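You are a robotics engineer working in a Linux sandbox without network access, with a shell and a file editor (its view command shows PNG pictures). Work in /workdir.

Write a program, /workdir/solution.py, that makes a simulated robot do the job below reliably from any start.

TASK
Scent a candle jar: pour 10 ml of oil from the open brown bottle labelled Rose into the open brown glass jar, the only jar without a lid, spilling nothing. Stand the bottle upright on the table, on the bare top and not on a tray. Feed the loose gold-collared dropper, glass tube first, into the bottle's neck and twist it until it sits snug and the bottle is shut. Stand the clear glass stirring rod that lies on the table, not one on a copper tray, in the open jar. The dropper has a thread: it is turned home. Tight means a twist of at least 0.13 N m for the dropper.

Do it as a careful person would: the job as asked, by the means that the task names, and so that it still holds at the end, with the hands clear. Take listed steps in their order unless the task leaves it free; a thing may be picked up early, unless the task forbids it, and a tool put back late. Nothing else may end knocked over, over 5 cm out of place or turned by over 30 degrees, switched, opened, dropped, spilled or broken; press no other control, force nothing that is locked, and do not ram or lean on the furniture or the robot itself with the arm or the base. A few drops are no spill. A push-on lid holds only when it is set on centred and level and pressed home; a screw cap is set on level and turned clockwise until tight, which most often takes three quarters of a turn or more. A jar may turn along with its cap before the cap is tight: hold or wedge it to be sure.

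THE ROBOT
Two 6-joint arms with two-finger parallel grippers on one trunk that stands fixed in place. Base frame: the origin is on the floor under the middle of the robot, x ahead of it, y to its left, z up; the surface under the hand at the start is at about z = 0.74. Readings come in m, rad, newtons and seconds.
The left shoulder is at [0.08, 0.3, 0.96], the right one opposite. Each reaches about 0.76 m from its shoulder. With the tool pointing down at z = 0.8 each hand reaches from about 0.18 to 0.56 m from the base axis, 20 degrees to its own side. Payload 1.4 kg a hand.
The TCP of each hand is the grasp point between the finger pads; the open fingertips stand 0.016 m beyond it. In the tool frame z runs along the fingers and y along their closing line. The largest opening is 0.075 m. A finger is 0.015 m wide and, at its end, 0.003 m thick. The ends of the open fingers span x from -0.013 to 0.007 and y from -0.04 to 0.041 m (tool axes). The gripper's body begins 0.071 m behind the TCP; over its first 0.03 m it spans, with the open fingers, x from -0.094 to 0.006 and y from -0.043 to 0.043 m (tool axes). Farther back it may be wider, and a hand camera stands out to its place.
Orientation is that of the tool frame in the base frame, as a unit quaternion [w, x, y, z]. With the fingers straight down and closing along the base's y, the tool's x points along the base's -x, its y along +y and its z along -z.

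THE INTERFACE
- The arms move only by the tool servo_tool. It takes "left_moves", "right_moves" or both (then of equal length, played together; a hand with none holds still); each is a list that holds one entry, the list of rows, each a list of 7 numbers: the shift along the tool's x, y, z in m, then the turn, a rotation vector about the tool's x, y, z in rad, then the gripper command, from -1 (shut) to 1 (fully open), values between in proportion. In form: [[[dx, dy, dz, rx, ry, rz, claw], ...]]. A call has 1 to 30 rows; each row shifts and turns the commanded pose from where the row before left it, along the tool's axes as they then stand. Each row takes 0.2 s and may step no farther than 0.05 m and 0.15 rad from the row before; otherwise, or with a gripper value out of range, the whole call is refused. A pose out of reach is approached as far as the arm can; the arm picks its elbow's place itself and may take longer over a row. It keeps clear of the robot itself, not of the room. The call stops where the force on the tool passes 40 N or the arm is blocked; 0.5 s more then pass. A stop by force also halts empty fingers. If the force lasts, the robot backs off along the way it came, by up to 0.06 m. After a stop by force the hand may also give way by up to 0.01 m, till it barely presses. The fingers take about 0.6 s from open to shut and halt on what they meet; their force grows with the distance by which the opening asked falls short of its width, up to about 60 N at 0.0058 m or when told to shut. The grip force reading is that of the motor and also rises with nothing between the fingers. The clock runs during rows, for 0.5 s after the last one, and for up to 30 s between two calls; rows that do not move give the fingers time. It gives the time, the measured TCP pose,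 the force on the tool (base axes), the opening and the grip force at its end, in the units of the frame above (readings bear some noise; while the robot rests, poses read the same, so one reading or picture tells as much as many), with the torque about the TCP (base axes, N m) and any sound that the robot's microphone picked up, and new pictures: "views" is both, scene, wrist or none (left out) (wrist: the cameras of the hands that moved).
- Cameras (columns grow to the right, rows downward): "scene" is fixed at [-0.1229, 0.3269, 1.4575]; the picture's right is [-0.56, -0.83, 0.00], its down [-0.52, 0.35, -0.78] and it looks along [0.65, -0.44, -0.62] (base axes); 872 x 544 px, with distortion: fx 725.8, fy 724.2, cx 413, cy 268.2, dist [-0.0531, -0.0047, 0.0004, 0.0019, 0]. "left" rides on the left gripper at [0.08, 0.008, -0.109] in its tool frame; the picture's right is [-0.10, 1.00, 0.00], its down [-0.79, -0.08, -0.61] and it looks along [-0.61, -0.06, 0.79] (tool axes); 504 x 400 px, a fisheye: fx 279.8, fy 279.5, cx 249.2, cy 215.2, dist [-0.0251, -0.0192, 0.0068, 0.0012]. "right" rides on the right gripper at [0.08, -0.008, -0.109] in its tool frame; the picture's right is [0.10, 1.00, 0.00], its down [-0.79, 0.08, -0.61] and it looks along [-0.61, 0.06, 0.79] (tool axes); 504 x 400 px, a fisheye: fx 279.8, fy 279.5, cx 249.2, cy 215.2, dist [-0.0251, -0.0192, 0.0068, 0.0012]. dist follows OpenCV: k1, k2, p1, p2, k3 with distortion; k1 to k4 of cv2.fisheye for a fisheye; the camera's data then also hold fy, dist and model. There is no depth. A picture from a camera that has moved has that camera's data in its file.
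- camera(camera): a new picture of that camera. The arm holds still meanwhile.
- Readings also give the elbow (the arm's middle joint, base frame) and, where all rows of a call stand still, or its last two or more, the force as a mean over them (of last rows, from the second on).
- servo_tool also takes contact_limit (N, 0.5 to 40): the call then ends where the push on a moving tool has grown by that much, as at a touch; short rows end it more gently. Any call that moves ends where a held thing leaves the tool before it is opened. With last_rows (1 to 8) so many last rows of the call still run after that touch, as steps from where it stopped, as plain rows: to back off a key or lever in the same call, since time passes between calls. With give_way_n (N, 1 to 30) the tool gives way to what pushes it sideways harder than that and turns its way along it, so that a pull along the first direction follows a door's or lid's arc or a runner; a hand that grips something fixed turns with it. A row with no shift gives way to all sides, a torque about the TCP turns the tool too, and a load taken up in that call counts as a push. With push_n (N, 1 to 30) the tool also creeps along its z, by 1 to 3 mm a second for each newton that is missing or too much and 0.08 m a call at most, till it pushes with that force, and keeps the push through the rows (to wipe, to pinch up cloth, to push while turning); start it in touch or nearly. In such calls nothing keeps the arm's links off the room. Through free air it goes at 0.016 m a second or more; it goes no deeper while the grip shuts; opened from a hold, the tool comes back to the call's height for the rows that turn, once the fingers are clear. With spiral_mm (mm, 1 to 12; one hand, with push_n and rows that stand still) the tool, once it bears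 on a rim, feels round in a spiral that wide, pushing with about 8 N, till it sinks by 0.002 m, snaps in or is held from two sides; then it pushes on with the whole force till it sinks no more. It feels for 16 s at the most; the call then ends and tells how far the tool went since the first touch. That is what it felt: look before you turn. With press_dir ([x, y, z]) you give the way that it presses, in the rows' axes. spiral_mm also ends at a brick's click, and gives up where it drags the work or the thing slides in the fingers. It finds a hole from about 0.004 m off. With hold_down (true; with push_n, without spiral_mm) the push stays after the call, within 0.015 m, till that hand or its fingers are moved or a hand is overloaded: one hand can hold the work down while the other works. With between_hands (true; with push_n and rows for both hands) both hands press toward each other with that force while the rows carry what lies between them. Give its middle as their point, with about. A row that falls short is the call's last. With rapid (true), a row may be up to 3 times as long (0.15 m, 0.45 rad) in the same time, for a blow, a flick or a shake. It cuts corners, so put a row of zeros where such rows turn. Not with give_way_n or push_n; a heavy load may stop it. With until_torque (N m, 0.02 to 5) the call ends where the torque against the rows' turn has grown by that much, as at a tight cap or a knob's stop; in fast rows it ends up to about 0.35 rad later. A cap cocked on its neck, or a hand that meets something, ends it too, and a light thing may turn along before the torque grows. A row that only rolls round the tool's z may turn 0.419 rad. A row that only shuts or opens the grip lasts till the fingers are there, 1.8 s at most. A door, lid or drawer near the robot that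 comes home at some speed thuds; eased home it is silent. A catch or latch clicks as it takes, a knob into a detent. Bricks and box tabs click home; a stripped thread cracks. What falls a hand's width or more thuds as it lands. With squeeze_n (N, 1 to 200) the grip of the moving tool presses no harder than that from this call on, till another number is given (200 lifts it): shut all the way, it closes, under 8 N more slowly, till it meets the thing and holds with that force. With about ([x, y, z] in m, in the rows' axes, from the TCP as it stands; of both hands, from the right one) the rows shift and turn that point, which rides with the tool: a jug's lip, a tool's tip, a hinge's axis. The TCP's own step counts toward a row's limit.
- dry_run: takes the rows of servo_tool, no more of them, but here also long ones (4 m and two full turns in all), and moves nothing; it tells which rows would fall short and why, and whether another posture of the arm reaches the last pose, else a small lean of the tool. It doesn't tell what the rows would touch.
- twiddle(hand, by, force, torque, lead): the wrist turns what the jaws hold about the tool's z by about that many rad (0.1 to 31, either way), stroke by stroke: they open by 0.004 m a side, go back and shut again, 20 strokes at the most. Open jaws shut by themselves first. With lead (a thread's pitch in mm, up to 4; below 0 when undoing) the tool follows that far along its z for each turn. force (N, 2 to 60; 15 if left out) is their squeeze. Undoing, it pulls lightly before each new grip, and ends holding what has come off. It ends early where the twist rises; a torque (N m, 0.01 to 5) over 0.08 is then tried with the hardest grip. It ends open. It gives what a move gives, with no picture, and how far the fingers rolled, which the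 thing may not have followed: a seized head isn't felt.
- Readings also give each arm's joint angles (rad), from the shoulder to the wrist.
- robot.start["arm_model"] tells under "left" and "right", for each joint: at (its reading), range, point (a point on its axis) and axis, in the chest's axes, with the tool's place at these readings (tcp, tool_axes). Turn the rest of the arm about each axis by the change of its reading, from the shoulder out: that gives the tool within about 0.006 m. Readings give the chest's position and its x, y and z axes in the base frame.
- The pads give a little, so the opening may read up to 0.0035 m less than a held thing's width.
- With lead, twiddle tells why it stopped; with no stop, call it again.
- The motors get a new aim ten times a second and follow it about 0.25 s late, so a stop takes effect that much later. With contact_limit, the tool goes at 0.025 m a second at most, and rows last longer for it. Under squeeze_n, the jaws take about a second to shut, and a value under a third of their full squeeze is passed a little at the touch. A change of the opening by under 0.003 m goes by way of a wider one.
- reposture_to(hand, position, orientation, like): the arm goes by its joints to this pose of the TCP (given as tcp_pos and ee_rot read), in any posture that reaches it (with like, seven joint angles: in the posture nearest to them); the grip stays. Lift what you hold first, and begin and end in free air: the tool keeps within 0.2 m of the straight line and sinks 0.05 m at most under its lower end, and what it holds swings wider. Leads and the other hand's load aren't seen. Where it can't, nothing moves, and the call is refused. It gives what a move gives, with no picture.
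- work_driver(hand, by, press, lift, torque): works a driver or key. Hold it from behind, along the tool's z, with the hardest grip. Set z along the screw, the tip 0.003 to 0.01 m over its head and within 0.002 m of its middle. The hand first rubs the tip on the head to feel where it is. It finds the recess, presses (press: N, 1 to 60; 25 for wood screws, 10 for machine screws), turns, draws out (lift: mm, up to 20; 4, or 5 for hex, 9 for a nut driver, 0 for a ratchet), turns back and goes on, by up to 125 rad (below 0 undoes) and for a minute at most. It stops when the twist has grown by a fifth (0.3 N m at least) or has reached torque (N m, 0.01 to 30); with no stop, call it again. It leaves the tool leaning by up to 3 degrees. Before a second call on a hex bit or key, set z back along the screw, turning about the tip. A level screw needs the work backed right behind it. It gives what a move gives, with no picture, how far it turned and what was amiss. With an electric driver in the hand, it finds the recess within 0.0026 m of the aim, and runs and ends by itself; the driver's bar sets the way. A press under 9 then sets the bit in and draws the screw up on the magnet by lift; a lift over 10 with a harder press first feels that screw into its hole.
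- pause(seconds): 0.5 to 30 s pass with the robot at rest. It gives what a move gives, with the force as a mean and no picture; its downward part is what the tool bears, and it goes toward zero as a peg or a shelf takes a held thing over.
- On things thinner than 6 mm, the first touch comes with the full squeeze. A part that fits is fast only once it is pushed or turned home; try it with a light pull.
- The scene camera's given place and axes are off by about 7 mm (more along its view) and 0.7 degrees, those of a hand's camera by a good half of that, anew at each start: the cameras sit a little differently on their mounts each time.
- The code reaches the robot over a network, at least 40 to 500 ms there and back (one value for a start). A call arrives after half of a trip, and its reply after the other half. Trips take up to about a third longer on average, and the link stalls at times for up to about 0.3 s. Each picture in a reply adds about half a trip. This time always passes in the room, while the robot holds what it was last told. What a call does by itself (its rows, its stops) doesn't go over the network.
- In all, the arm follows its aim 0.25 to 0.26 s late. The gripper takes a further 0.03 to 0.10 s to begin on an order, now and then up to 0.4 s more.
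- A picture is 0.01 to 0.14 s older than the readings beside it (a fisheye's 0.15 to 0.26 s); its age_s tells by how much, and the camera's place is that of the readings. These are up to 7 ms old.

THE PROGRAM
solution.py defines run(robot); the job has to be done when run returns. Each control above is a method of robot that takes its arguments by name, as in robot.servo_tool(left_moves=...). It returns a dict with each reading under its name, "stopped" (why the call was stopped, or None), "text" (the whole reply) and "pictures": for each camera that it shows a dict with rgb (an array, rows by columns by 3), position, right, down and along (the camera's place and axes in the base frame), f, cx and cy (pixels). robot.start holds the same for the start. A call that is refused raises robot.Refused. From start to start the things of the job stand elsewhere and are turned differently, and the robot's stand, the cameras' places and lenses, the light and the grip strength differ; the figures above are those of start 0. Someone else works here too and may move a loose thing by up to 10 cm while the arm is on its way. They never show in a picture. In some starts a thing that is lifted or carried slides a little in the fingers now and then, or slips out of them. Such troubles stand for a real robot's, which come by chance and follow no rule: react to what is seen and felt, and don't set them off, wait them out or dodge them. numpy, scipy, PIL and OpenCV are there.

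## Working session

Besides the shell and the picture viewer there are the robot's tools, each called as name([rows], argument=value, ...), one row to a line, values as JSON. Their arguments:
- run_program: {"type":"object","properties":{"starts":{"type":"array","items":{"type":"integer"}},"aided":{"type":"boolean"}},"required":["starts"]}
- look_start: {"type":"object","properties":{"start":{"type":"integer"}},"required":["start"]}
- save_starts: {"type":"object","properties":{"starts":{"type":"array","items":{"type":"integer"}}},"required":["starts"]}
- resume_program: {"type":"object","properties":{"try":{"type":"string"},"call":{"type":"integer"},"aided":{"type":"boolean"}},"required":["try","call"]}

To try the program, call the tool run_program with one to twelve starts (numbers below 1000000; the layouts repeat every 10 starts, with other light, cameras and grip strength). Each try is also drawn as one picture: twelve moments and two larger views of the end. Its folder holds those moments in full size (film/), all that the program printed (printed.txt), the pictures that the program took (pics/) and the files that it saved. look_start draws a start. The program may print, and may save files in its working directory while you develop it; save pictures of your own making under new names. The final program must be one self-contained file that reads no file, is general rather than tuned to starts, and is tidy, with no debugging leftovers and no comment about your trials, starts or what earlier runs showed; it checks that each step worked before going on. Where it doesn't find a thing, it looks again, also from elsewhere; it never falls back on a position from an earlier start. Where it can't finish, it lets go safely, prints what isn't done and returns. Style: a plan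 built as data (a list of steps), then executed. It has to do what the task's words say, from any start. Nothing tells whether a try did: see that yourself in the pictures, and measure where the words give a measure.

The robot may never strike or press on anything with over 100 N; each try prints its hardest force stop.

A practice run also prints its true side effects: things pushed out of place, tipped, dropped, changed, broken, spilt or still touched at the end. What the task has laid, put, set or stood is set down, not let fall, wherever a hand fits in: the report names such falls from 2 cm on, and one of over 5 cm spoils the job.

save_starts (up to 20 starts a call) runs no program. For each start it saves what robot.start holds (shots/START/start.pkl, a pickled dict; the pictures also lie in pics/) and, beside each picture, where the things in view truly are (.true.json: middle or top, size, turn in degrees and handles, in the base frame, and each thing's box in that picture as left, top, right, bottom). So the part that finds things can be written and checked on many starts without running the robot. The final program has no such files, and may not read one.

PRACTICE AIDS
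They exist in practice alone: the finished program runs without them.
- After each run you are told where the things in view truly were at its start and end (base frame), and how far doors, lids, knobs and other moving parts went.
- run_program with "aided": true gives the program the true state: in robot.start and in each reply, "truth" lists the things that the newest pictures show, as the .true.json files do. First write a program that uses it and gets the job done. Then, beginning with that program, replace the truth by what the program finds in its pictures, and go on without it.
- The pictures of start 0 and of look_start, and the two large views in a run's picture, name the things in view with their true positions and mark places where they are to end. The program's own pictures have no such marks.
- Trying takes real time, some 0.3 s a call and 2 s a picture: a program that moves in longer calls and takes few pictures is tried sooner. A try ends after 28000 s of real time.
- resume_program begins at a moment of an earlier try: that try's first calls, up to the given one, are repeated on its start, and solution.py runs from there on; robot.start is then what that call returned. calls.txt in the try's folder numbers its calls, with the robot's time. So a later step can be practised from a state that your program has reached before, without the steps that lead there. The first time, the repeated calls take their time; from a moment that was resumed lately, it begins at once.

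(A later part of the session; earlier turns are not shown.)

```bash
cd /workdir/dev; sed -n 1,420p job.py
```

```text
from vision import *  # DEV

DOSE = 10.0
TIGHT = 0.22
SEATED = 0.09
FINGERTIPS = np.array([[0.005, -0.0398, 0.016], [0.005, 0.0398, 0.016]])
SURVEY_PLACES = [(0.46, 0.33, 0.92, 0, 80), (0.50, 0.36, 0.92, 45, 75), (0.47, 0.33, 0.91, 5, 50),
                 (0.50, 0.32, 0.92, -45, 80), (0.50, 0.26, 0.93, -95, 80), (0.47, 0.17, 0.93, -70, 52)]
LOOKOUTS = [(0.48, -0.04, 0.92, -40, 56), (0.38, 0.0, 0.91, -10, 66), (0.33, 0.12, 0.89, -20, 85)]
PARK = (0.30, 0.42, 0.93, 25, 80)
PARK_UPRIGHT = (0.42, 0.42, 0.92, 20, 35)
WORK_MIDDLE = np.array([0.42, 0.03, TABLE])
BOTTLE_SPOT = np.array([0.37, 0.12, TABLE])
LAYING_SPOT = np.array([0.35, -0.04, TABLE])


def fingertip(grey, near):
    """The pixel where a dark finger ends."""
    half, zoom = 28, 4
    x, y = np.round(near).astype(int) - half
    patch = cv2.GaussianBlur(grey, (0, 0), 0.6)[y:y + 2 * half, x:x + 2 * half]
    patch = cv2.resize(patch, None, fx=zoom, fy=zoom, interpolation=cv2.INTER_CUBIC)
    dark = (patch < (np.percentile(patch, 3) + np.median(patch)) / 2).astype(np.uint8)
    _, labels, stats, _ = cv2.connectedComponentsWithStats(dark)
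    rows, columns = np.nonzero(labels == 1 + stats[1:, cv2.CC_STAT_AREA].argmax())
    return (np.array([columns[rows < rows.min() + 3 * zoom].mean(), rows.min()]) + 0.5) / zoom - 0.5 + [x, y]


def posture(arm, place):
    """The joint angles for a place (x, y, z, yaw, dip) of the left hand, mirrored for the right."""
    x, y, z, yaw, dip = place
    pose = frame(tool_rot(arm.sign * yaw * DEG, dip * DEG), [x, arm.sign * y, z])
    return arm.chain.solve(pose, arm.chain.rest, arm.chain.reported)


def facing(arm, point):
    return bearing(point - arm.chain.points[0])


def across(foot):
    """The way that the right hand's fingers point when both hands work on the bottle, clear of the trunk."""
    return np.interp(foot[0], [0.3, 0.36], [90, 70]) * DEG


def side_grasp(point, yaw, dip, short=0.0):
    return frame(tool_rot(yaw, dip), point - short * heading(yaw))


def lying_grasp(name, pose, sense, lean):
    """The grasp from above on the dropper's collar or the rod's end, with the fingertips at the table."""
    point = apply(pose, sense * {"dropper": 0.001, "rod": 0.048}[name] * UP)
    rot = tool_rot(bearing(sense * pose[:3, 2]), np.pi / 2 + lean)
    return frame(rot, point - rot[:, 2] * (TABLE + 0.017 - point[2]) / np.cos(lean))


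def steadying_grasp(foot):
    """A low grasp on the bottle with the camera uppermost, which leaves its neck free for the other hand."""
    return frame(tool_rot(across(foot), 132 * DEG), foot + 0.046 * UP)


def twisting_grasps(foot, height=0.085):
    """Grasps on the collar along one clockwise stroke."""
    return [side_grasp(foot + (height + 0.002) * UP, across(foot) + off * DEG, 20 * DEG, 0.006) for off in np.linspace(35, -37, 16)]


def upright(hold, point, yaw):
    """The tool's pose that has the held thing upright at the point while the fingers point along `yaw`."""
    return frame(turn((yaw - bearing(inverse(hold)[:3, 2])) * UP), point) @ inverse(hold)


def tilt_that_keeps(ml):
    """The tilt at which the bottle stops running with this much left; the oil clings 0.004 m deep over its lip."""
    cells = (np.indices((28, 28, 88)).reshape(3, -1).T + [-13.5, -13.5, 2]) / 1000
    cells = cells[np.hypot(cells[:, 0], cells[:, 1]) < np.interp(cells[:, 2], *BOTTLE.profile.T) - BOTTLE.radius + BORE]
    tilts = np.arange(40, 120, 0.5) * DEG
    kept = [np.sum((cells - [0.002, 0, BOTTLE.height]) @ [-np.sin(tilt), 0, np.cos(tilt)] < 0) / 1000 for tilt in tilts]
    return float(np.interp(-ml, -np.array(kept), tilts))


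def choose(options, merit, what):
    """The first option that is good enough, or else the best one."""
    best, chosen = 0.0, None
    for option in options:
        value = merit(option)
        if value > best + 0.02:
            best, chosen = value, option
        if best > 0.7:
            break
    log("choose", what, best, chosen)  # LOG
    if chosen is None:
        raise Trouble(f"there is no way to {what}")
    return chosen


class Worker:
    """Finds things on the table, picks them up and puts them down."""

    def __init__(self, robot):
        self.rig = Rig(robot)
        self.left, self.right = self.arms = list(self.rig.arms.values())
        self.poses, self.views, self.bare = self.rig.poses, {}, None

    def see(self, arm):
        view = develop(self.rig.look(arm.side), arm.width)
        keep(self, view)  # LOG
        return view

    def survey(self):
        """Calibrates arms and cameras, and notes what lies where."""
        rig, survey = self.rig, self.rig.survey
        survey.add(*map(rig.look, ("scene", *SIDES)))
        for place in SURVEY_PLACES:
            rig.play({arm: [posture(arm, place)] for arm in self.arms})
            survey.add(*map(rig.look, SIDES))
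        for side in SIDES:
            views = [view for view in survey.views if view.side == side]
            grey = np.percentile([view.rgb.mean(-1) for view in views], 70, axis=0).astype(np.float32)
            tips = [fingertip(grey, near) for near in views[0].project(FINGERTIPS, survey.mount(side))]
            survey.tips[side] = views[0], FINGERTIPS, np.array(tips)
        for arm in (self.right, self.left):
            self.park(rig.other(arm))
            for place in LOOKOUTS:
                rig.travel(arm, posture(arm, place))
                survey.add(rig.look(arm.side))
        if min(map(survey.tied, SIDES)) < 5:
            raise Trouble("the cameras' pictures do not fit together")
        views = [develop(view, WIDE) for view in survey.views if view.side]
        self.bare = bare_room(views, Plan.GRID[::2, ::2])
        for name, side in (("jar", "left"), ("bottle", "left"), ("dropper", "right"), ("rod", "right")):
            self.locate(name, [view for view in views if view.side == side][-5:], WORK_MIDDLE, 0.3)

    def holder(self, name):
        return next((arm for arm in self.arms if arm.holds == name), None)

    def note(self, name, pose):
        """Records where a thing rests, as an obstacle too."""
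        solid, self.poses[name] = KINDS[name].solid, pose
        if KINDS[name].search is find_standing:
            self.rig.posts[name] = [(*pose[:2, 3], solid.radius, pose[2, 3] + solid.height)]
        else:
            self.rig.posts[name] = [(x, y, radius + 0.002, z + radius) for x, y, z, radius in solid.balls(pose)]

    def room_at(self, point, but=()):
        """How far a point of the table is from everything on it."""
        cell = np.round((point[:2] - Plan.CORNER) / (2 * Plan.PITCH)).astype(int)
        posts = [post for name, posts in self.rig.posts.items() if name not in but for post in posts]
        return min([self.bare[tuple(cell)]] + [np.hypot(point[0] - x, point[1] - y) - radius for x, y, radius, _ in posts])

    def locate(self, name, views, middle, reach):
        """Searches the views for a thing and notes it; tells whether they show it."""
        kind, best, agreed = KINDS[name], None, KINDS[name].sure + 0.1
        taken = [(KINDS[other].solid, self.poses[other]) for other in self.rig.posts if other != name]
        for guess, score in kind.search(kind.solid, views, np.r_[middle[:2], kind.rest], reach, taken) if views else ():
            log("  guess", name, guess[:3, 3], score)  # LOG
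            if score < kind.least or agreed > 0.6:
                break
            best, agreed = max((best, agreed), fit(kind.parts, views, guess, kind.spread), key=lambda found: found[1])
        log("locate", name, best, agreed)  # LOG
        if best is not None:
            self.note(name, best)
            self.views[name] = views
        return best is not None

    def visit(self, arm, poses):
        """Goes to the first of the poses that the arm can get to; tells whether there was one."""
        for joints in map(arm.reach, poses):
            path = joints is not None and self.rig.clearance(arm, joints) > 0.015 and self.rig.route(arm, joints)
            if path:
                self.rig.play({arm: path})
                return True
        return False

    def peer(self, arm, point, swerve, distance=0.25):
        """Looks down at a point from one side; gives no view where the arm cannot get there."""
        dips = np.interp(point[0], [0.24, 0.34], [92, 68]), 60, 48
        rots = [tool_rot(facing(arm, point) + arm.sign * swerve * DEG, dip * DEG) for dip in dips]
        sights = [[0.08, 0, -0.109] + (distance + more) * unit([-0.25, 0, 1]) for more in (0, 0.04, 0.08)]
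        return [self.see(arm)] if self.visit(arm, [frame(rot, point - rot @ sight) for rot in rots for sight in sights]) else []

    def watch(self, arm, point):
        """Brings the other hand's camera to see this hand's work from the side."""
        yaws = bearing(arm.pose()[:3, 2]) + arm.sign * np.array([105, 90, 120, 75, 135, 60]) * DEG
        places = [side_grasp(point, yaw, dip * DEG, short) for short, yaw, dip in product((0.115, 0.16, 0.21), yaws, (45, 55, 30))]
        if not self.visit(self.rig.other(arm), places):
            raise Trouble("there is no place to watch from")

    def find(self, name, arm):
        """Looks for a thing afresh: near its last place, and failing that all over the table, with either hand."""
        free = [arm for arm in (arm, self.rig.other(arm)) if not arm.holds]
        for which, *swerves in ((0, -25, 20), (0, 45, -5), (-1, -25, 20), (-1, -50, 5), (0, 30, -40)):
            arm = free[which]
            self.park(self.rig.other(arm))
            arm.opening = WIDE
            if name in self.poses:
                point = np.r_[self.poses[name][:2, 3], TABLE + 0.025]
                views = [view for swerve in swerves for view in self.peer(arm, point, swerve)]
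                if name == "bottle":
                    self.locate("jar", views, point, 0.2)
                if self.locate(name, views, point, 0.19 if name == "rod" else 0.13):
                    if np.linalg.norm(self.poses[name][:2, 3] - point[:2]) < 0.04:
                        return self.poses[name]
                    continue
            spots = [WORK_MIDDLE + [x, y, 0] for x, y in ((-0.08, 0.2), (0.1, 0.14), (0.04, -0.1), (-0.1, -0.16), (-0.1, 0.02))]
            self.locate(name, [view for spot in spots for view in self.peer(arm, spot, swerves[1] / 2, 0.29)], WORK_MIDDLE, 0.36)
        raise Trouble(f"the {name} cannot be found")

    def confirm(self, name, *views):
        """Checks in the views that the thing has not been moved, and refines its pose."""
        kind = KINDS[name]
        pose, agreed = fit(kind.parts, views, self.poses[name], np.minimum(kind.spread, [1, 1, 1, 0.002, 0.002, 0.0005]))
        log("confirm", name, 1000 * (pose - self.poses[name])[:3, 3], agreed)  # LOG
        if agreed < kind.sure or apart(pose, self.poses[name])[0] > 0.008:
            raise Trouble(f"the {name} is not where it was")
        self.note(name, pose)
        return pose

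    def regard(self, arm, *views):
        """Finds how the held thing sits in the fingers now; gives its pose."""
        kind, views, pose, agreed = KINDS[arm.holds], views or [self.see(arm)], None, 0.35
        for count, (swing, slide) in enumerate(product((0, 0.12, -0.12, 0.24, -0.24), (0, -0.006, 0.006, -0.012, -0.018, -0.024))):
            guess = arm.pose() @ frame(turn([0, swing, 0])) @ arm.hold @ frame(None, slide * UP)
            pose, agreed = max((pose, agreed), fit(kind.parts, views, guess, HELD), key=lambda found: found[1])
            if agreed > 0.83 - 0.015 * count:
                break
        log("regard", arm.holds, agreed, *([] if pose is None else [1000 * (inverse(arm.pose()) @ pose - arm.hold)[:3, 3], (inverse(arm.pose()) @ pose - arm.hold)[:3, 2] / DEG]))  # LOG
        if pose is None:
            raise Trouble(f"the {arm.holds} cannot be made out in the hand")
        for _ in range(3):
            pose = fit(kind.parts, views, pose, HELD, (3, 2))[0]
        self.carry(arm, arm.holds, inverse(arm.pose()) @ pose)
        return pose

    def sight(self, arm, name):
        """Measures the held thing against the standing one, with both hands' cameras from two sides."""
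        views = [self.see(arm), self.see(self.rig.other(arm))]
        pose = self.confirm(name, *views)
        for view in views:
            off = (pose - fit(KINDS[name].parts, [view], pose, [0, 0, 0, 0.002, 0.002, 0.001], (3, 3))[0])[:3, 3]
            ray = unit(apply(pose, 0.05 * UP) - view.pose[:3, 3])
            view.pose = shifted(view.pose, off - ray * (ray @ off))
        mark("sight", vp=[view.pose for view in views])  # LOG
        return self.regard(arm, *views)

    def ease(self, arm, poses, opening=None, ignore=()):
        """How well the arm keeps off its joints' ends and off other things along the poses; below 0 it cannot go."""
        first = arm.reach(poses[0])
        path = None if first is None else arm.follow(poses, first)
        if path is None:
            return -1.0
        free = min(self.rig.clearance(arm, joints, opening, False, [*SIDES, *ignore], TABLE - 0.03) for joints in path)
        return min(min(map(arm.chain.margin, path)) / 0.3 - 0.15, (free - 0.004) / 0.016, 1.0)

    def ease_down(self, arm, grasp, name):
        return self.ease(arm, [shifted(grasp, 0.05 * UP), grasp], KINDS[name].width + 0.026, [name])

    def park(self, arm):
        joints = posture(arm, PARK_UPRIGHT if arm.holds == "bottle" else PARK)
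        if np.max(abs(arm.aim - joints)) > 0.05:
            self.rig.travel(arm, joints)
        if not arm.holds:
            arm.opening = WIDE

    def rise(self, arm):
        """Lifts the hand straight up, till what it holds is above all that stands on the table."""
        pose = arm.aimed_pose()
        lowest = min([pose[2, 3], *apply(pose, arm.burden[:, :3])[:, 2]])
        for lift in (TABLE + 0.125 - lowest) * np.array([1, 0.7, 0.4]):
            if lift > 0 and arm.follow(line(pose, shifted(pose, lift * UP))):
                self.rig.glide(arm, shifted(pose, lift * UP), step=0.012)
                return

    def withdraw(self, arm):
        """Opens the fingers and draws them back from what is between them."""
        if arm.opening == 0:
            self.let_go(arm)
        pose = arm.aimed_pose()
        for back in (0.05, 0.03):
            if arm.follow(line(pose, pose @ frame(None, -back * UP))):
                self.rig.glide(arm, pose @ frame(None, -back * UP), step=0.008)
                return

    def clasp(self, arm, name, squeeze=200):
        """Shuts the fingers on the thing, which centres it between them."""
        arm.hold = inverse(arm.pose()) @ self.poses[name]
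        arm.hold[1, 3] = -arm.hold[1, 2] * inverse(arm.hold)[2, 3]
        if abs(self.rig.grip(arm, 0.0, squeeze_n=squeeze) - KINDS[name].width) > 0.0035:
            raise Trouble(f"the fingers have missed the {name}")

    def carry(self, arm, name, hold):
        arm.holds, arm.hold, arm.burden = name, hold, KINDS[name].solid.balls(hold)
        self.rig.posts.pop(name, None)

    def let_go(self, arm, by=0.026):
        if arm.holds:
            name = self.rig.unload(arm)
            self.note(name, self.poses[name])
        width = arm.width
        self.rig.grip(arm, width + 0.007)
        self.rig.grip(arm, min(width + by, WIDE))

    def pick(self, arm, name, grasp_on, back):
        """Takes the thing up by the grasp that `grasp_on` gives for its pose, coming in from `back`."""
        rig = self.rig
        self.park(rig.other(arm))
        arm.opening = KINDS[name].width + 0.026
        rig.travel(arm, shifted(grasp_on(self.poses[name]), back))
        grasp = grasp_on(self.confirm(name, self.see(arm)))
        rig.glide(arm, shifted(grasp, 0.6 * back), grasp, step=0.008)
        rig.settle(arm, grasp)
        self.confirm(name, self.see(arm))
        self.clasp(arm, name)
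        log("picked", name, arm.width, 1000 * arm.hold[:3, 3], 1000 * (arm.pose() - grasp)[:3, 3])  # LOG
        self.carry(arm, name, arm.hold)
        rig.glide(arm, shifted(grasp, 0.03 * UP), step=0.005)

    def lower(self, arm, goal, back):
        """Sets the held thing down with the tool at the goal, lets go and draws back."""
        self.rig.glide(arm, shifted(goal, 0.008 * UP), step=0.008)
        self.rig.settle(arm, shifted(goal, 0.004 * UP))
        self.rig.settle(arm, shifted(goal, -0.0005 * UP), tries=3)
        self.let_go(arm)
        self.rig.glide(arm, shifted(arm.aimed_pose(), back), step=0.008)

    def lay_down(self, arm, merit=lambda place: 1.0):
        """Lays the held dropper or rod on free table, where `merit` of its pose is good."""
        name, held, places = arm.holds, arm.pose() @ arm.hold, []
        level = tool_rot(0, np.pi / 2 + np.arctan(arm.hold[2, 2] / arm.hold[0, 2])) @ arm.hold[:3, :3]
        for spot, off in product(grid(np.r_[LAYING_SPOT[:2], KINDS[name].rest], (0.07, 0.25), 0.02), (40, 70, 0, -40, -90)):
            yaw = facing(self.right, spot) + off * DEG
            place = frame(turn((yaw - bearing(level[:, 2])) * UP) @ level, spot)
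            if all(self.room_at(ball) > 0.03 for ball in KINDS[name].solid.balls(place)[::3]):
                places.append(place)
        places.sort(key=lambda place: np.dot(apart(place, held), [1, 0.03]))
        place = choose(places, lambda place: min(self.ease_down(arm, place @ inverse(arm.hold), name), merit(place)), f"lay the {name} down")
        self.rig.travel(arm, shifted(place @ inverse(arm.hold), 0.04 * UP))
        self.lower(arm, place @ inverse(arm.hold), 0.05 * UP)

    def take_lying(self, name, holds):
        """Picks the thing up by one of the holds (hand, sense, lean); where none is in reach, first lays it elsewhere."""
        def merit(hold, pose=None):
            return self.ease_down(hold[0], lying_grasp(name, self.poses[name] if pose is None else pose, *hold[1:]), name)

        def take(holds):
            arm, *how = choose(holds, merit, f"grasp the {name}")
            self.pick(arm, name, lambda pose: lying_grasp(name, pose, *how), 0.05 * UP)
            return arm

        self.find(name, holds[0][0])
        if not any(merit(hold) > 0.3 for hold in holds):
            arm = take(product((self.right, self.left), (-1, 1), np.array([0, -15, 15, -30]) * DEG))
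            self.lay_down(arm, lambda place: max(merit(hold, place) for hold in holds))
            self.find(name, holds[0][0])
        take(holds)


class Job(Worker):
    """The steps of scenting the candle jar. Each can be begun again after it has failed."""

    def __init__(self, robot):
        super().__init__(robot)
        self.levels, self.fed, self.wound = [], False, 0.0

    def take_bottle(self):
        arm = self.left
        if arm.holds:
            return
        bottle = self.find("bottle", arm)
        label, best = label_bearing(self.views["bottle"], bottle), facing(arm, bottle[:3, 3]) - 35 * DEG

        def grasp(yaw, pose=bottle):
            return side_grasp(pose[:3, 3] + 0.043 * UP, yaw, 35 * DEG, 0.006)

        def back(yaw):
            return 0.025 * UP - 0.05 * heading(yaw)

        yaws = sorted(np.arange(-130, 70, 10) * DEG, key=lambda yaw: abs(yaw - best) + 5 * max(0, -np.cos(yaw - label) - 0.4))
        yaw = choose(yaws, lambda yaw: self.ease(arm, [shifted(grasp(yaw), back(yaw)), grasp(yaw)], 0.057, ["bottle", "dropper"][:1 + self.fed]), "grasp the bottle")
        self.pick(arm, "bottle", lambda pose: grasp(yaw, pose), back(yaw))
        self.regard(arm)

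    def tipped(self, yaw, swerve, tilt):
        """The left tool's pose that tips the bottle with its lip over the jar, as low as is safe."""
        hold, way, raised = self.left.hold, heading(yaw + swerve), max(np.cos(tilt), 0)
        lip = self.poses["jar"][:3, 3] + (JAR.height + 0.018) * UP - 0.004 * way
        pose = turned(upright(hold, lip - BOTTLE.height * UP - 0.007 * way, yaw), lip, cross(UP, way) * tilt)
        pose = shifted(pose, 0.085 * raised ** 1.5 * UP)
        balls = np.vstack([hand_balls(2 * BOTTLE.radius), BOTTLE.balls(hold)])
        while room(np.c_[apply(pose, balls[:, :3]), balls[:, 3]], self.rig.posts["jar"]) < 0.013 + 0.02 * raised:
            pose = shifted(pose, 0.001 * UP)
        return pose

    def stream_room(self, way):
        """How far from the hand the oil falls."""
        pose, balls = self.tipped(*way, 92 * DEG), hand_balls(self.left.width)
        x, y, z = apply(pose @ self.left.hold, BOTTLE.height * UP)
        return room(np.c_[apply(pose, balls[:, :3]), balls[:, 3]], [(x, y, 0, z - 0.007)])

    def pouring_way(self):
        """The hand's yaw and the way from it that the bottle tips. A bottle that sits too badly is put down."""
        def merit(way):
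            poses = (self.tipped(*way, tilt * DEG) for tilt in range(0, 106, 15))
            clear = (self.stream_room(way) - 0.0075) / 0.008
            return min(clear, self.ease(self.left, list(poses), ignore=["jar"])) if clear > 0 else 0

        best = facing(self.left, self.poses["jar"][:3, 3])
        ways = [(best + off * DEG, swerve * DEG) for swerve, off in product((-40, -50, -30, -60), (-40, -50, -30, -60, -20, 0))]
        try:
            return choose(ways, merit, "tip the bottle over the jar")
        except Trouble:
            self.stand_bottle()
            raise

    def gauge(self):
        """How many ml the upright bottle in the hand held at first, and holds now."""
        view = self.see(self.left)
        level = oil_level(view, self.regard(self.left, view), 0.007, self.levels[-1] + 0.002 if self.levels else 0.06)
        mark("level", b=self.left.pose() @ self.left.hold)  # LOG
        if level is None:
            raise Trouble("the oil's level cannot be made out")
        self.levels.append(level)
```

```bash
cd /workdir/dev; sed -n 420,740p job.py
```

```text
        self.levels.append(level)
        self.confirm("jar", view)
        return np.pi * BORE ** 2 * (np.array([self.levels[0], level]) - 0.0015) * 1e6

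    def tip(self, way, tilt):
        """Tips the bottle this far and rights it at once, since a trickle would run down its outside."""
        arm, dry = self.left, tilt - 16 * DEG

        def swing(*angles):
            lead = inverse(arm.pose()) @ arm.aimed_pose()
            self.rig.glide(arm, *[self.tipped(*way, angle) @ lead for angle in angles], step=0.02, swing=0.12)

        try:
            swing(*np.linspace(0, dry, 16))
            view = self.see(arm)
            view.free &= ~BOTTLE.mask(view, self.regard(arm, view), 2)
            log("dry", self.stream_room(way), fit(KINDS["jar"].parts, [view], self.poses["jar"], NEARBY)[1], np.arccos((arm.pose() @ arm.hold)[2, 2]) / DEG, self.rig.robot.truth.get("dropper bottle", {}).get("tilt"))  # LOG
            if self.stream_room(way) < 0.007 or fit(KINDS["jar"].parts, [view], self.poses["jar"], NEARBY)[1] < 0.4:
                raise Trouble("the oil would not fall clear into the jar")
            swing(*np.linspace(dry, tilt, 7)[1:], *np.linspace(tilt, dry, 7))
            log("tilt", 0, tilt / DEG)  # LOG
        finally:
            if arm.holds:
                swing(*np.linspace(np.arccos((arm.pose() @ arm.hold)[2, 2]), 0, 16))

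    def pour(self):
        """Pours in parts, and measures after each what the bottle has lost."""
        arm, tilt = self.left, None
        if "jar" not in self.poses:
            self.find("jar", self.right)
        way = self.pouring_way()
        self.rise(arm)
        self.rig.travel(arm, self.tipped(*way, 0))
        for _ in range(10):
            self.rig.settle(arm, self.tipped(*way, 0), 0.002)
            full, left = self.gauge()
            missing = DOSE - (full - left)
            log("poured", full - left, "of", full)  # LOG
            if missing < 0.5:
                return
            bias = 0.0 if tilt is None else np.clip(tilt - tilt_that_keeps(left), -2 * DEG, 8 * DEG)
            tilt = tilt_that_keeps(left - (0.6 if tilt is None else 0.8) * missing) + bias
            self.tip(way, tilt)
        raise Trouble("the oil does not run")

    def workable(self, spot):
        """How well both hands can get at a bottle that stands on the spot."""
        ignore = ["bottle", "dropper"][:1 + self.fed]
        return min(self.ease(self.left, [steadying_grasp(spot)], 0.057, ignore), self.ease(self.right, twisting_grasps(spot)[::5], 0.035, ignore))

    def stand_bottle(self):
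        """Stands the bottle on a bare spot of the table where both hands can work on it, unless it is on one."""
        arm, foot = self.left, self.poses["bottle"][:3, 3]
        if not arm.holds and self.room_at(foot, ["bottle", "dropper"]) > 0.02 and self.workable(foot) > 0.1:
            return
        self.take_bottle()

        def cost(spot):
            gaps = [min(np.hypot(spot[0] - x, spot[1] - y) for x, y, _, _ in posts) for posts in self.rig.posts.values()]
            return np.linalg.norm((spot - BOTTLE_SPOT) * [1, 0.5, 0]) + 3 * np.maximum(0.115 - np.array(gaps), 0).sum()

        def merit(place):
            tool = upright(arm.hold, *place)
            return min(self.ease(arm, [shifted(tool, 0.11 * UP), tool, tool @ frame(None, -0.05 * UP)], 0.057), self.workable(place[0]))

        spots = sorted((spot for spot in grid(BOTTLE_SPOT, (0.08, 0.2), 0.02) if self.room_at(spot) > 0.045), key=cost)
        spot, yaw = choose([(spot, facing(arm, spot) - off * DEG) for spot in spots for off in (15, 50)], merit, "stand the bottle on bare table")
        self.rise(arm)
        self.rig.travel(arm, upright(arm.hold, spot + 0.11 * UP, yaw))
        self.rig.glide(arm, upright(arm.hold, spot + 0.03 * UP, yaw))
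        self.regard(arm)
        self.lower(arm, upright(arm.hold, spot, yaw), 0.025 * UP - 0.045 * heading(yaw))
        self.confirm("bottle", self.see(arm))

    def over_neck(self, height):
        """The right tool's pose that has the dropper on the bottle's axis, with its collar at this height."""
        foot = self.poses["bottle"][:3, 3]
        return upright(self.right.hold, foot + height * UP, across(foot))

    def tube_tip(self):
        """How far the tip of the dropper's tube is from the bottle's axis, and how high above its foot."""
        off = apply(self.sight(self.right, "bottle"), TUBE.profile[0, 0] * UP) - self.poses["bottle"][:3, 3]
        log("tip", 1000 * off, *true_gap(self))  # LOG
        return np.hypot(*off[:2]), off[2]

    def feed(self):
        rig, arm = self.rig, self.right
        if self.fed:
            return
        if self.holder("dropper") and not (arm.holds and arm.hold[0, 2] < 0 and arm.hold[2, 2] < -0.15):
            self.lay_down(self.holder("dropper"))
        if not arm.holds:
            self.take_lying("dropper", [(arm, 1, 20 * DEG)])
        self.park(self.left)
        self.rise(arm)
        rig.travel(arm, self.over_neck(0.195))
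        self.watch(arm, self.poses["bottle"][:3, 3] + 0.125 * UP)
        for _ in range(7):
            aside, height = self.tube_tip()
            if aside < 0.0017 and height < BOTTLE.height + 0.009:
                break
            rig.creep(arm, self.over_neck(0.176 if aside > 0.005 else 0.169))
            rig.creep(arm, self.over_neck(0.169))
        else:
            raise Trouble("the tube does not come over the bottle's neck")
        rig.creep(arm, self.over_neck(0.154), 0.004)
        aside, height = self.tube_tip()
        if aside > 0.007 or height > BOTTLE.height - 0.002:
            raise Trouble("the tube does not go into the bottle")
        for height in (0.136, 0.118, 0.105):
            rig.creep(arm, self.over_neck(height), 0.002)
        self.fed = True

    def steady_bottle(self):
        rig, arm = self.rig, self.left
        if arm.opening > 0:
            grasp, arm.opening = steadying_grasp(self.poses["bottle"][:3, 3]), 0.057
            rig.travel(arm, shifted(grasp, 0.03 * UP - 0.06 * heading(bearing(grasp[:3, 2]))))
            rig.glide(arm, grasp, step=0.008)
            rig.settle(arm, grasp)
            self.clasp(arm, "bottle")

    def collar_on_bottle(self, *views):
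        """How high on the bottle the views show the collar; None where they show none."""
        heights = []
        for view in views:
            bottle = fit(KINDS["bottle"].parts, [view], self.poses["bottle"], NEARBY)[0]
            heights.append(collar_height(view, bottle))
            log("collar", heights[-1], 1000 * (bottle - self.poses["bottle"])[:3, 3], *true_gap(self)); mark("collar", b=bottle)  # LOG
        return None if None in heights else float(np.mean(heights))

    def grasp_collar(self, height, stage, squeeze=200):
        """Brings the right hand's fingers round the collar, at this stage of a stroke, and shuts them."""
        rig, arm = self.rig, self.right
        self.note("bottle", frame(None, np.r_[apply(self.left.pose() @ self.left.hold, height * UP)[:2], self.poses["bottle"][2, 3]]))
        self.note("dropper", shifted(self.poses["bottle"], height * UP))
        stroke, arm.opening = twisting_grasps(self.poses["bottle"][:3, 3], height), 0.035
        if apart(arm.pose(), stroke[0])[0] > 0.03:
            rig.travel(arm, stroke[7] @ frame(None, -0.05 * UP))
        nearest = np.argmin([apart(arm.pose(), grasp)[1] for grasp in stroke])
        rig.glide(arm, *stroke[nearest:stage:-1], stroke[stage], step=0.008, swing=0.12)
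        rig.settle(arm, stroke[stage], 0.0015)
        self.clasp(arm, "dropper", squeeze)
        return stroke

    def seat(self):
        """Feels the collar down over the neck, lets go and looks whether it sits."""
        rig, arm = self.rig, self.right
        for spiral in (3, 4, 4, 5, 5):
            if not arm.holds:
                rig.travel(arm, twisting_grasps(self.poses["bottle"][:3, 3])[7] @ frame(None, -0.05 * UP))
                height = self.collar_on_bottle(self.see(arm))
                if height is None:
                    break
                if height < SEATED:
                    return
                self.grasp_collar(height, 7)
                self.carry(arm, "dropper", arm.hold)
            rig.creep(arm, self.over_neck(0.1))
            rig.play({arm: [arm.aim]}, push_n=5, spiral_mm=spiral, press_dir=(-arm.aimed_pose()[2, :3]).tolist())
            log("felt", (arm.pose() @ arm.hold - self.poses["bottle"])[2, 3])  # LOG
            if (arm.pose() @ arm.hold - self.poses["bottle"])[2, 3] < SEATED + 0.003:
                self.withdraw(arm)
            else:
                rig.creep(arm, self.over_neck(0.104))
        raise Trouble("the collar does not go over the bottle's neck")

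    def twist(self):
        """Turns the collar, stroke by stroke, till both wrists feel that it is tight."""
        rig, arm, twists = self.rig, self.right, []
        for _ in range(10):
            stroke = self.grasp_collar(0.085, 0, 40)
            for k in range(1, len(stroke), 3):
                rig.glide(arm, *[shifted(grasp, -0.001 * UP) for grasp in stroke[k:k + 3]])
                self.wound += apart(stroke[0], stroke[3])[1]
                twists.append((arm.torque[2] - self.left.torque[2]) / 2)
                if np.mean(twists[-2:]) > TIGHT + np.clip(np.median(twists[:8]), 0, 0.1):
                    log("twists", np.array(twists), self.wound / DEG)  # LOG
                    return
            rig.grip(arm, 0.035)
        log("twists", np.array(twists))  # LOG
        raise Trouble("the dropper does not get tight")

    def leave_bottle(self):
        self.withdraw(self.right)
        self.withdraw(self.left)
        view = self.see(self.right)
        self.confirm("bottle", view)
        height = self.collar_on_bottle(view)
        if height is None or height > SEATED:
            raise Trouble("the dropper does not sit on the bottle")

    def rod_path(self, hold, yaw, swerve):
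        """The tool's poses that bring the rod down into the jar and lean it on the rim."""
        floor = self.poses["jar"][:3, 3] + JAR_FLOOR * UP
        poses = [upright(hold, floor + (ROD.height + lift) * UP, yaw) for lift in (0.105, 0.05, 0.008, 0)]
        return poses[:-1] + [turned(poses[-1], floor, cross(UP, heading(yaw + swerve)) * 17 * DEG)]

    def rod_way(self, arm, hold):
        best = facing(arm, self.poses["jar"][:3, 3])
        ways = [(best + off * DEG, swerve * DEG) for off, swerve in product((0, 20, -20), (0, 50, -50, 90, -90))]
        return choose(ways, lambda way: self.ease(arm, self.rod_path(hold, *way), 0.033, ["jar"]) - 0.15, "reach the jar with the rod")

    def take_rod(self):
        if self.holder("rod"):
            return
        lying, lean, arms = along(KINDS["rod"].rest * UP, [1, 0, 0]), 12 * DEG, []
        for arm in (self.right, self.left):
            with suppress(Trouble):
                self.rod_way(arm, inverse(lying_grasp("rod", lying, 1, lean)) @ lying)
                arms.append(arm)
        if not arms:
            raise Trouble("neither hand reaches the jar")
        self.take_lying("rod", list(product(arms, (1, -1), [lean])))

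    def rod_stands(self):
        self.find("jar", self.left)
        log("rod_in_jar", rod_in_jar(self.views["jar"], self.poses["jar"]), self.rig.robot.truth.get("glass stirring rod")); mark("injar")  # LOG
        return rod_in_jar(self.views["jar"], self.poses["jar"]) > 0.012

    def stand_rod(self):
        rig, jar = self.rig, self.poses["jar"][:3, 3]
        if not self.holder("rod") and "rod" in self.poses and np.linalg.norm((self.poses["rod"][:3, 3] - jar)[:2]) < 0.06 and self.rod_stands():
            return
        self.take_rod()
        arm = self.holder("rod")
        if arm.hold[0, 2] > 0:
            self.carry(arm, "rod", arm.hold @ frame(turn([np.pi, 0, 0])))
        way = self.rod_way(arm, arm.hold)
        self.park(rig.other(arm))
        self.rise(arm)
        rig.travel(arm, self.rod_path(arm.hold, *way)[0])
        self.watch(arm, self.poses["jar"][:3, 3] + 0.16 * UP)
        self.sight(arm, "jar")
        for pose in self.rod_path(arm.hold, *way):
            rig.creep(arm, pose, 0.002)
            log("rod", 1000 * (arm.pose() - pose)[:3, 3])  # LOG
        self.withdraw(arm)
        if not self.rod_stands():
            raise Trouble("the rod does not stand in the jar")

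    def clear_hands(self):
        for arm in self.arms:
            self.park(arm)

    def back_off(self):
        """Takes both hands out of whatever they were at, keeping only what they carry."""
        with suppress(Trouble):
            self.rig.call("pause", seconds=1)
        for arm in (self.right, self.left):
            if (not arm.holds or self.fed and arm.holds == "dropper") and arm.pose()[2, 3] < TABLE + 0.14:
                self.withdraw(arm)
        for arm in sorted(self.arms, key=lambda arm: bool(arm.holds)):
            if arm.holds:
                self.rise(arm)
            self.park(arm)

    def look_again(self, names):
        for name in names:
            if not self.holder(name):
                self.find(name, self.left)
                if name == "bottle":
                    self.fed = not self.holder("dropper") and self.collar_on_bottle(*self.views[name]) is not None
        self.clear_hands()

    def give_up(self):
        with suppress(Trouble):
            self.back_off()
        for arm in self.arms:
            with suppress(Trouble):
                if arm.holds == "bottle":
                    self.stand_bottle()
                elif arm.holds:
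                    self.lay_down(arm)
                self.park(arm)


Step = namedtuple("Step", "goal actions look_again_for")
PLAN = [
    Step("survey the table", [Job.survey], []),
    Step("pour 10 ml of oil into the jar", [Job.take_bottle, Job.pour], ["jar"]),
    Step("stand the bottle on the bare table", [Job.stand_bottle], ["bottle"]),
    Step("feed the dropper into the bottle and twist it tight",
         [Job.stand_bottle, Job.feed, Job.steady_bottle, Job.seat, Job.twist, Job.leave_bottle], ["bottle"]),
    Step("stand the rod in the jar", [Job.stand_rod], ["jar"]),
    Step("clear the hands", [Job.clear_hands], []),
]
ATTEMPTS = 6


def carry_out(job, step):
    """Does a step, and begins it anew with a fresh look where it fails; tells whether it got done."""
    for attempt in range(ATTEMPTS):
        try:
            if attempt:
                job.back_off()
                job.look_again(step.look_again_for)
            for action in step.actions:
                action(job)
                checkpoint(job.rig, job, action.__name__)  # LOG
            return True
        except Trouble as trouble:
            print(f"While trying to {step.goal}: {trouble}.")
            log("TROUBLE", trouble)  # LOG
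    return False


def run(robot):
    job = Job(robot)
    for number, step in enumerate(PLAN):
        if not carry_out(job, step):
            job.give_up()
            print("Not done: " + "; ".join(step.goal for step in PLAN[number:]) + ".")
            return
    print("The job is done.")
```

```bash
cd /workdir/dev; cat devtools.py x.py e7.py e10.py sm.sh ed.py build.py mv.py
```

```text
from job import *  # DEV
import pickle
np.set_printoptions(precision=4, suppress=True, linewidth=200)
class Proxy:
    def __init__(self, robot, n=0):
        self._r, self.n, self.start, self.Refused = robot, n, robot.start, robot.Refused
        self.truth = {}; self._t(robot.start)
    def _t(self, r):
        for t in r.get("truth") or []: self.truth[t["name"]] = t
    def __getattr__(self, name):
        def f(**kw):
            try: r = getattr(self._r, name)(**kw)
            except self.Refused as e: log("   refused", name, str(e)[:200]); raise
            self.n += 1; self._t(r)
            if r.get("stopped"): log("   stopped", r["stopped"][:150])
            x = [l for l in r["text"].split("\n") if not l.startswith(("left_", "right_", "chest", "time_s", "stops so far", "stopped in", "taken", "left joints", "right joints"))]
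            if [l for l in x if not l.startswith("stopped")] and name != "dry_run": log("   note", str(x)[:260])
            return r
        return f
class _P(pickle.Pickler):
    def persistent_id(self, o):
        if isinstance(o, Proxy): return "robot"
        if isinstance(o, type) and globals().get(o.__name__) is o and o is not Rotation: return o.__name__
def dump(o, name):
    with open(name, "wb") as f: _P(f).dump(o)
def load(name, robot=None, space=None):
    class U(pickle.Unpickler):
        def persistent_load(self, k): return robot if k == "robot" else (space or globals())[k]
    return U(open(name, "rb")).load()
def checkpoint(rig, o, name):
    S = rig.survey; keep = S.plans, S.views, S.pairs
    if name != "survey": S.views, S.pairs = [], []
    S.plans = []; log("CHECKPOINT", name); dump((rig.robot.n, o), name + ".ck"); S.plans, S.views, S.pairs = keep
def resume(robot, name):
    p = Proxy(robot); p.n, o = load(name, p); return o
SHOTS = []
def shot(rig, cam, tag, tie=False):
    v = rig.look(cam, tie); SHOTS.append((tag, v, dict(rig.robot.truth), {s: a.pose() for s, a in rig.arms.items()})); return v
ROBOT = []
MOVES = []
def fmt(a):
    if isinstance(a, Arm): return a.side
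    if isinstance(a, np.ndarray): return np.array2string(a[:3, 2:].T if a.shape == (4, 4) else a, precision=1 if np.max(abs(a)) > 1.5 else 3).replace("\n", "")
    if isinstance(a, (tuple, list)): return "(" + " ".join(map(fmt, a)) + ")"
    return "%.4g" % a if isinstance(a, (float, np.floating)) else str(a)
def log(*a):
    print(f"[{ROBOT[-1].n if ROBOT else 0}/{len(SHOTS) - 1}]", *map(fmt, a), file=LOG, flush=True)
def keep(J, v):
    import copy
    v = copy.copy(v); v.colour = v.free = None
    SHOTS.append(["", v, dict(J.rig.robot.truth), {"width": J.rig.arms[v.side].width, "poses": dict(J.poses), "hold": {s: (a.holds, a.hold, a.pose()) for s, a in J.rig.arms.items()}}])
def true_gap(J):
    t = J.rig.robot.truth
    if "dropper" not in t: return []
    d, b = t["dropper"], t["dropper bottle"]
    return "TRUE", 1000 * (np.array(d["centre"]) - b["centre"]) + [0, 0, 66], d.get("tilt"), d.get("yaw"), "B", b.get("tilt"), b.get("yaw")
def mark(tag, **extra):
    SHOTS[-1][0] = tag; SHOTS[-1][3].update(extra)
_pinit = Proxy.__init__
def _pinit2(self, *a): _pinit(self, *a); ROBOT.append(self)
Proxy.__init__ = _pinit2
def trace(self, r):
    MOVES.append({s: (a.aim, a.joints, a.force, a.torque, a.width, a.opening, r[s + "_gripper_force"], r["time_s"], ROBOT[-1].n, a.pose()) for s, a in self.arms.items()})
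_run = run
def run(robot):
  global LOG
  LOG = open("log.txt", "w")
  try: main(robot)
  except Exception as e:
    import traceback; traceback.print_exc(file=LOG); print('EXC', repr(e))
  finally:
    dump(SHOTS, "shots.pkl"); dump(MOVES, "moves.pkl"); LOG.close()
import time
def restore(robot, run, ck, call, shot):
    J = resume(robot, f"/workdir/runs/{run}/{ck}.ck"); n0 = J.rig.robot.n; J.rig.robot.n = call
    for m in load(f"/workdir/runs/{run}/moves.pkl"):
        for s, a in J.rig.arms.items():
            x = m[s]
            if n0 < x[8] <= call:
                a.play = np.clip(a.play - (x[1] - a.joints), -Chain.BACKLASH, Chain.BACKLASH); a.aim, a.joints, a.width, a.opening = x[0], x[1], x[4], x[5]
    e = load(f"/workdir/runs/{run}/shots.pkl")[shot][3]
    for n, p in e["poses"].items():
        if not J.holder(n): J.note(n, p)
    for s, h in e["hold"].items():
        if h[0]: J.carry(J.rig.arms[s], h[0], h[1])
    return J
def pulses(J, way, tilts, dwell=2):
    rig, arm = J.rig, J.left
    def swing(angles, lead=np.eye(4)): rig.glide(arm, *[J.tipped(*way, t) @ lead for t in angles], step=0.02, swing=0.12)
    for t in np.array(tilts) * DEG:
        dry = 78 * DEG
        swing(np.linspace(0, dry, 16)); p = J.regard(arm)
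        up = np.linspace(dry, t, 7)[1:]
        log("peak", t / DEG, np.arccos(p[2, 2]) / DEG, rig.robot.truth.get("dropper bottle", {}).get("tilt"))
        swing([*up, *[t] * (dwell - 1), *up[::-1], *np.linspace(dry, 0, 14)], inverse(arm.pose()) @ arm.aimed_pose())
        swing([0]); rig.settle(arm, J.tipped(*way, 0), 0.002); log("gauge", "%.2f" % J.gauge()[1])
def main(robot):
    _run(Proxy(robot))
def main(robot):
    J = restore(robot, "024_start11", "steady_bottle", 223, 29); rig, arm = J.rig, J.right
    rig.call("pause", seconds=0.5); arm.aim = arm.joints
    down = (-arm.aimed_pose()[2, :3] * 0.002).tolist()
    rig.send("servo_tool", right_moves=[[[*down, 0, 0, 0, -1]] * 6], contact_limit=0.5); arm.aim = arm.joints
    rig.send("reposture_to", hand="right", **arm.stance)
    J.withdraw(arm); J.park(arm)
#!/bin/bash
for d in /workdir/runs/$1_start*; do echo ${d##*start} $(grep -h "poured\|\] tilt\|felt\|twists\|rod_in_jar\|\] dry" $d/log.txt | awk '{ if ($2=="tilt") printf "(%s) ", $4; else if ($2=="poured") {printf "%s ", $3; if ($3==0) printf "of %s ", $5} else if ($2=="dry") printf "d%.0f/%.2f ", 1000*$3,$4; else if ($2=="twists") printf "tw %s %s ", $(NF-1), $NF; else printf "%s %s ", $2, $3}'); done
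def sub(f,*pairs):
    p=f'/workdir/dev/{f}.py'; s=open(p).read()
    for a,b in zip(pairs[::2],pairs[1::2]):
        assert s.count(a)==1,(f,s.count(a),a[:70]); s=s.replace(a,b)
    open(p,'w').write(s)
def block(f,start,end,new):
    p=f'/workdir/dev/{f}.py'; s=open(p).read(); assert s.count(start)==1,(f,start); i=s.index(start); j=s.index(end,i+1)
    open(p,'w').write(s[:i]+new+s[j:])
import sys
args=[a for a in sys.argv[1:] if a!='--final']; final='--final' in sys.argv
out=[]
for f in args:
    out.append(''.join(l for l in open(f'/workdir/dev/{f}.py') if '# DEV' not in l and not (final and '# LOG' in l)).strip('\n'))
open('/workdir/solution.py','w').write('\n\n\n'.join(out)+'\n')
from vt import *
r=glob.glob(f'/workdir/runs/{sys.argv[1].replace("_","_start")}')[0]
M=load(r+'/moves.pkl',space=globals()); a,b=int(sys.argv[2]),int(sys.argv[3])
np.set_printoptions(precision=2)
for m in M:
    for s in sys.argv[4:]:
        x=m[s]
        if a<=x[8]<=b: print(x[8],s[0],'aim',np.round(1000*x[0]).astype(int),'err',np.round(1000*(x[1]-x[0])).astype(int),'F',np.round(x[2]),'w %.4f'%x[4],'p',np.round(x[9][:3,3]*1000))
```

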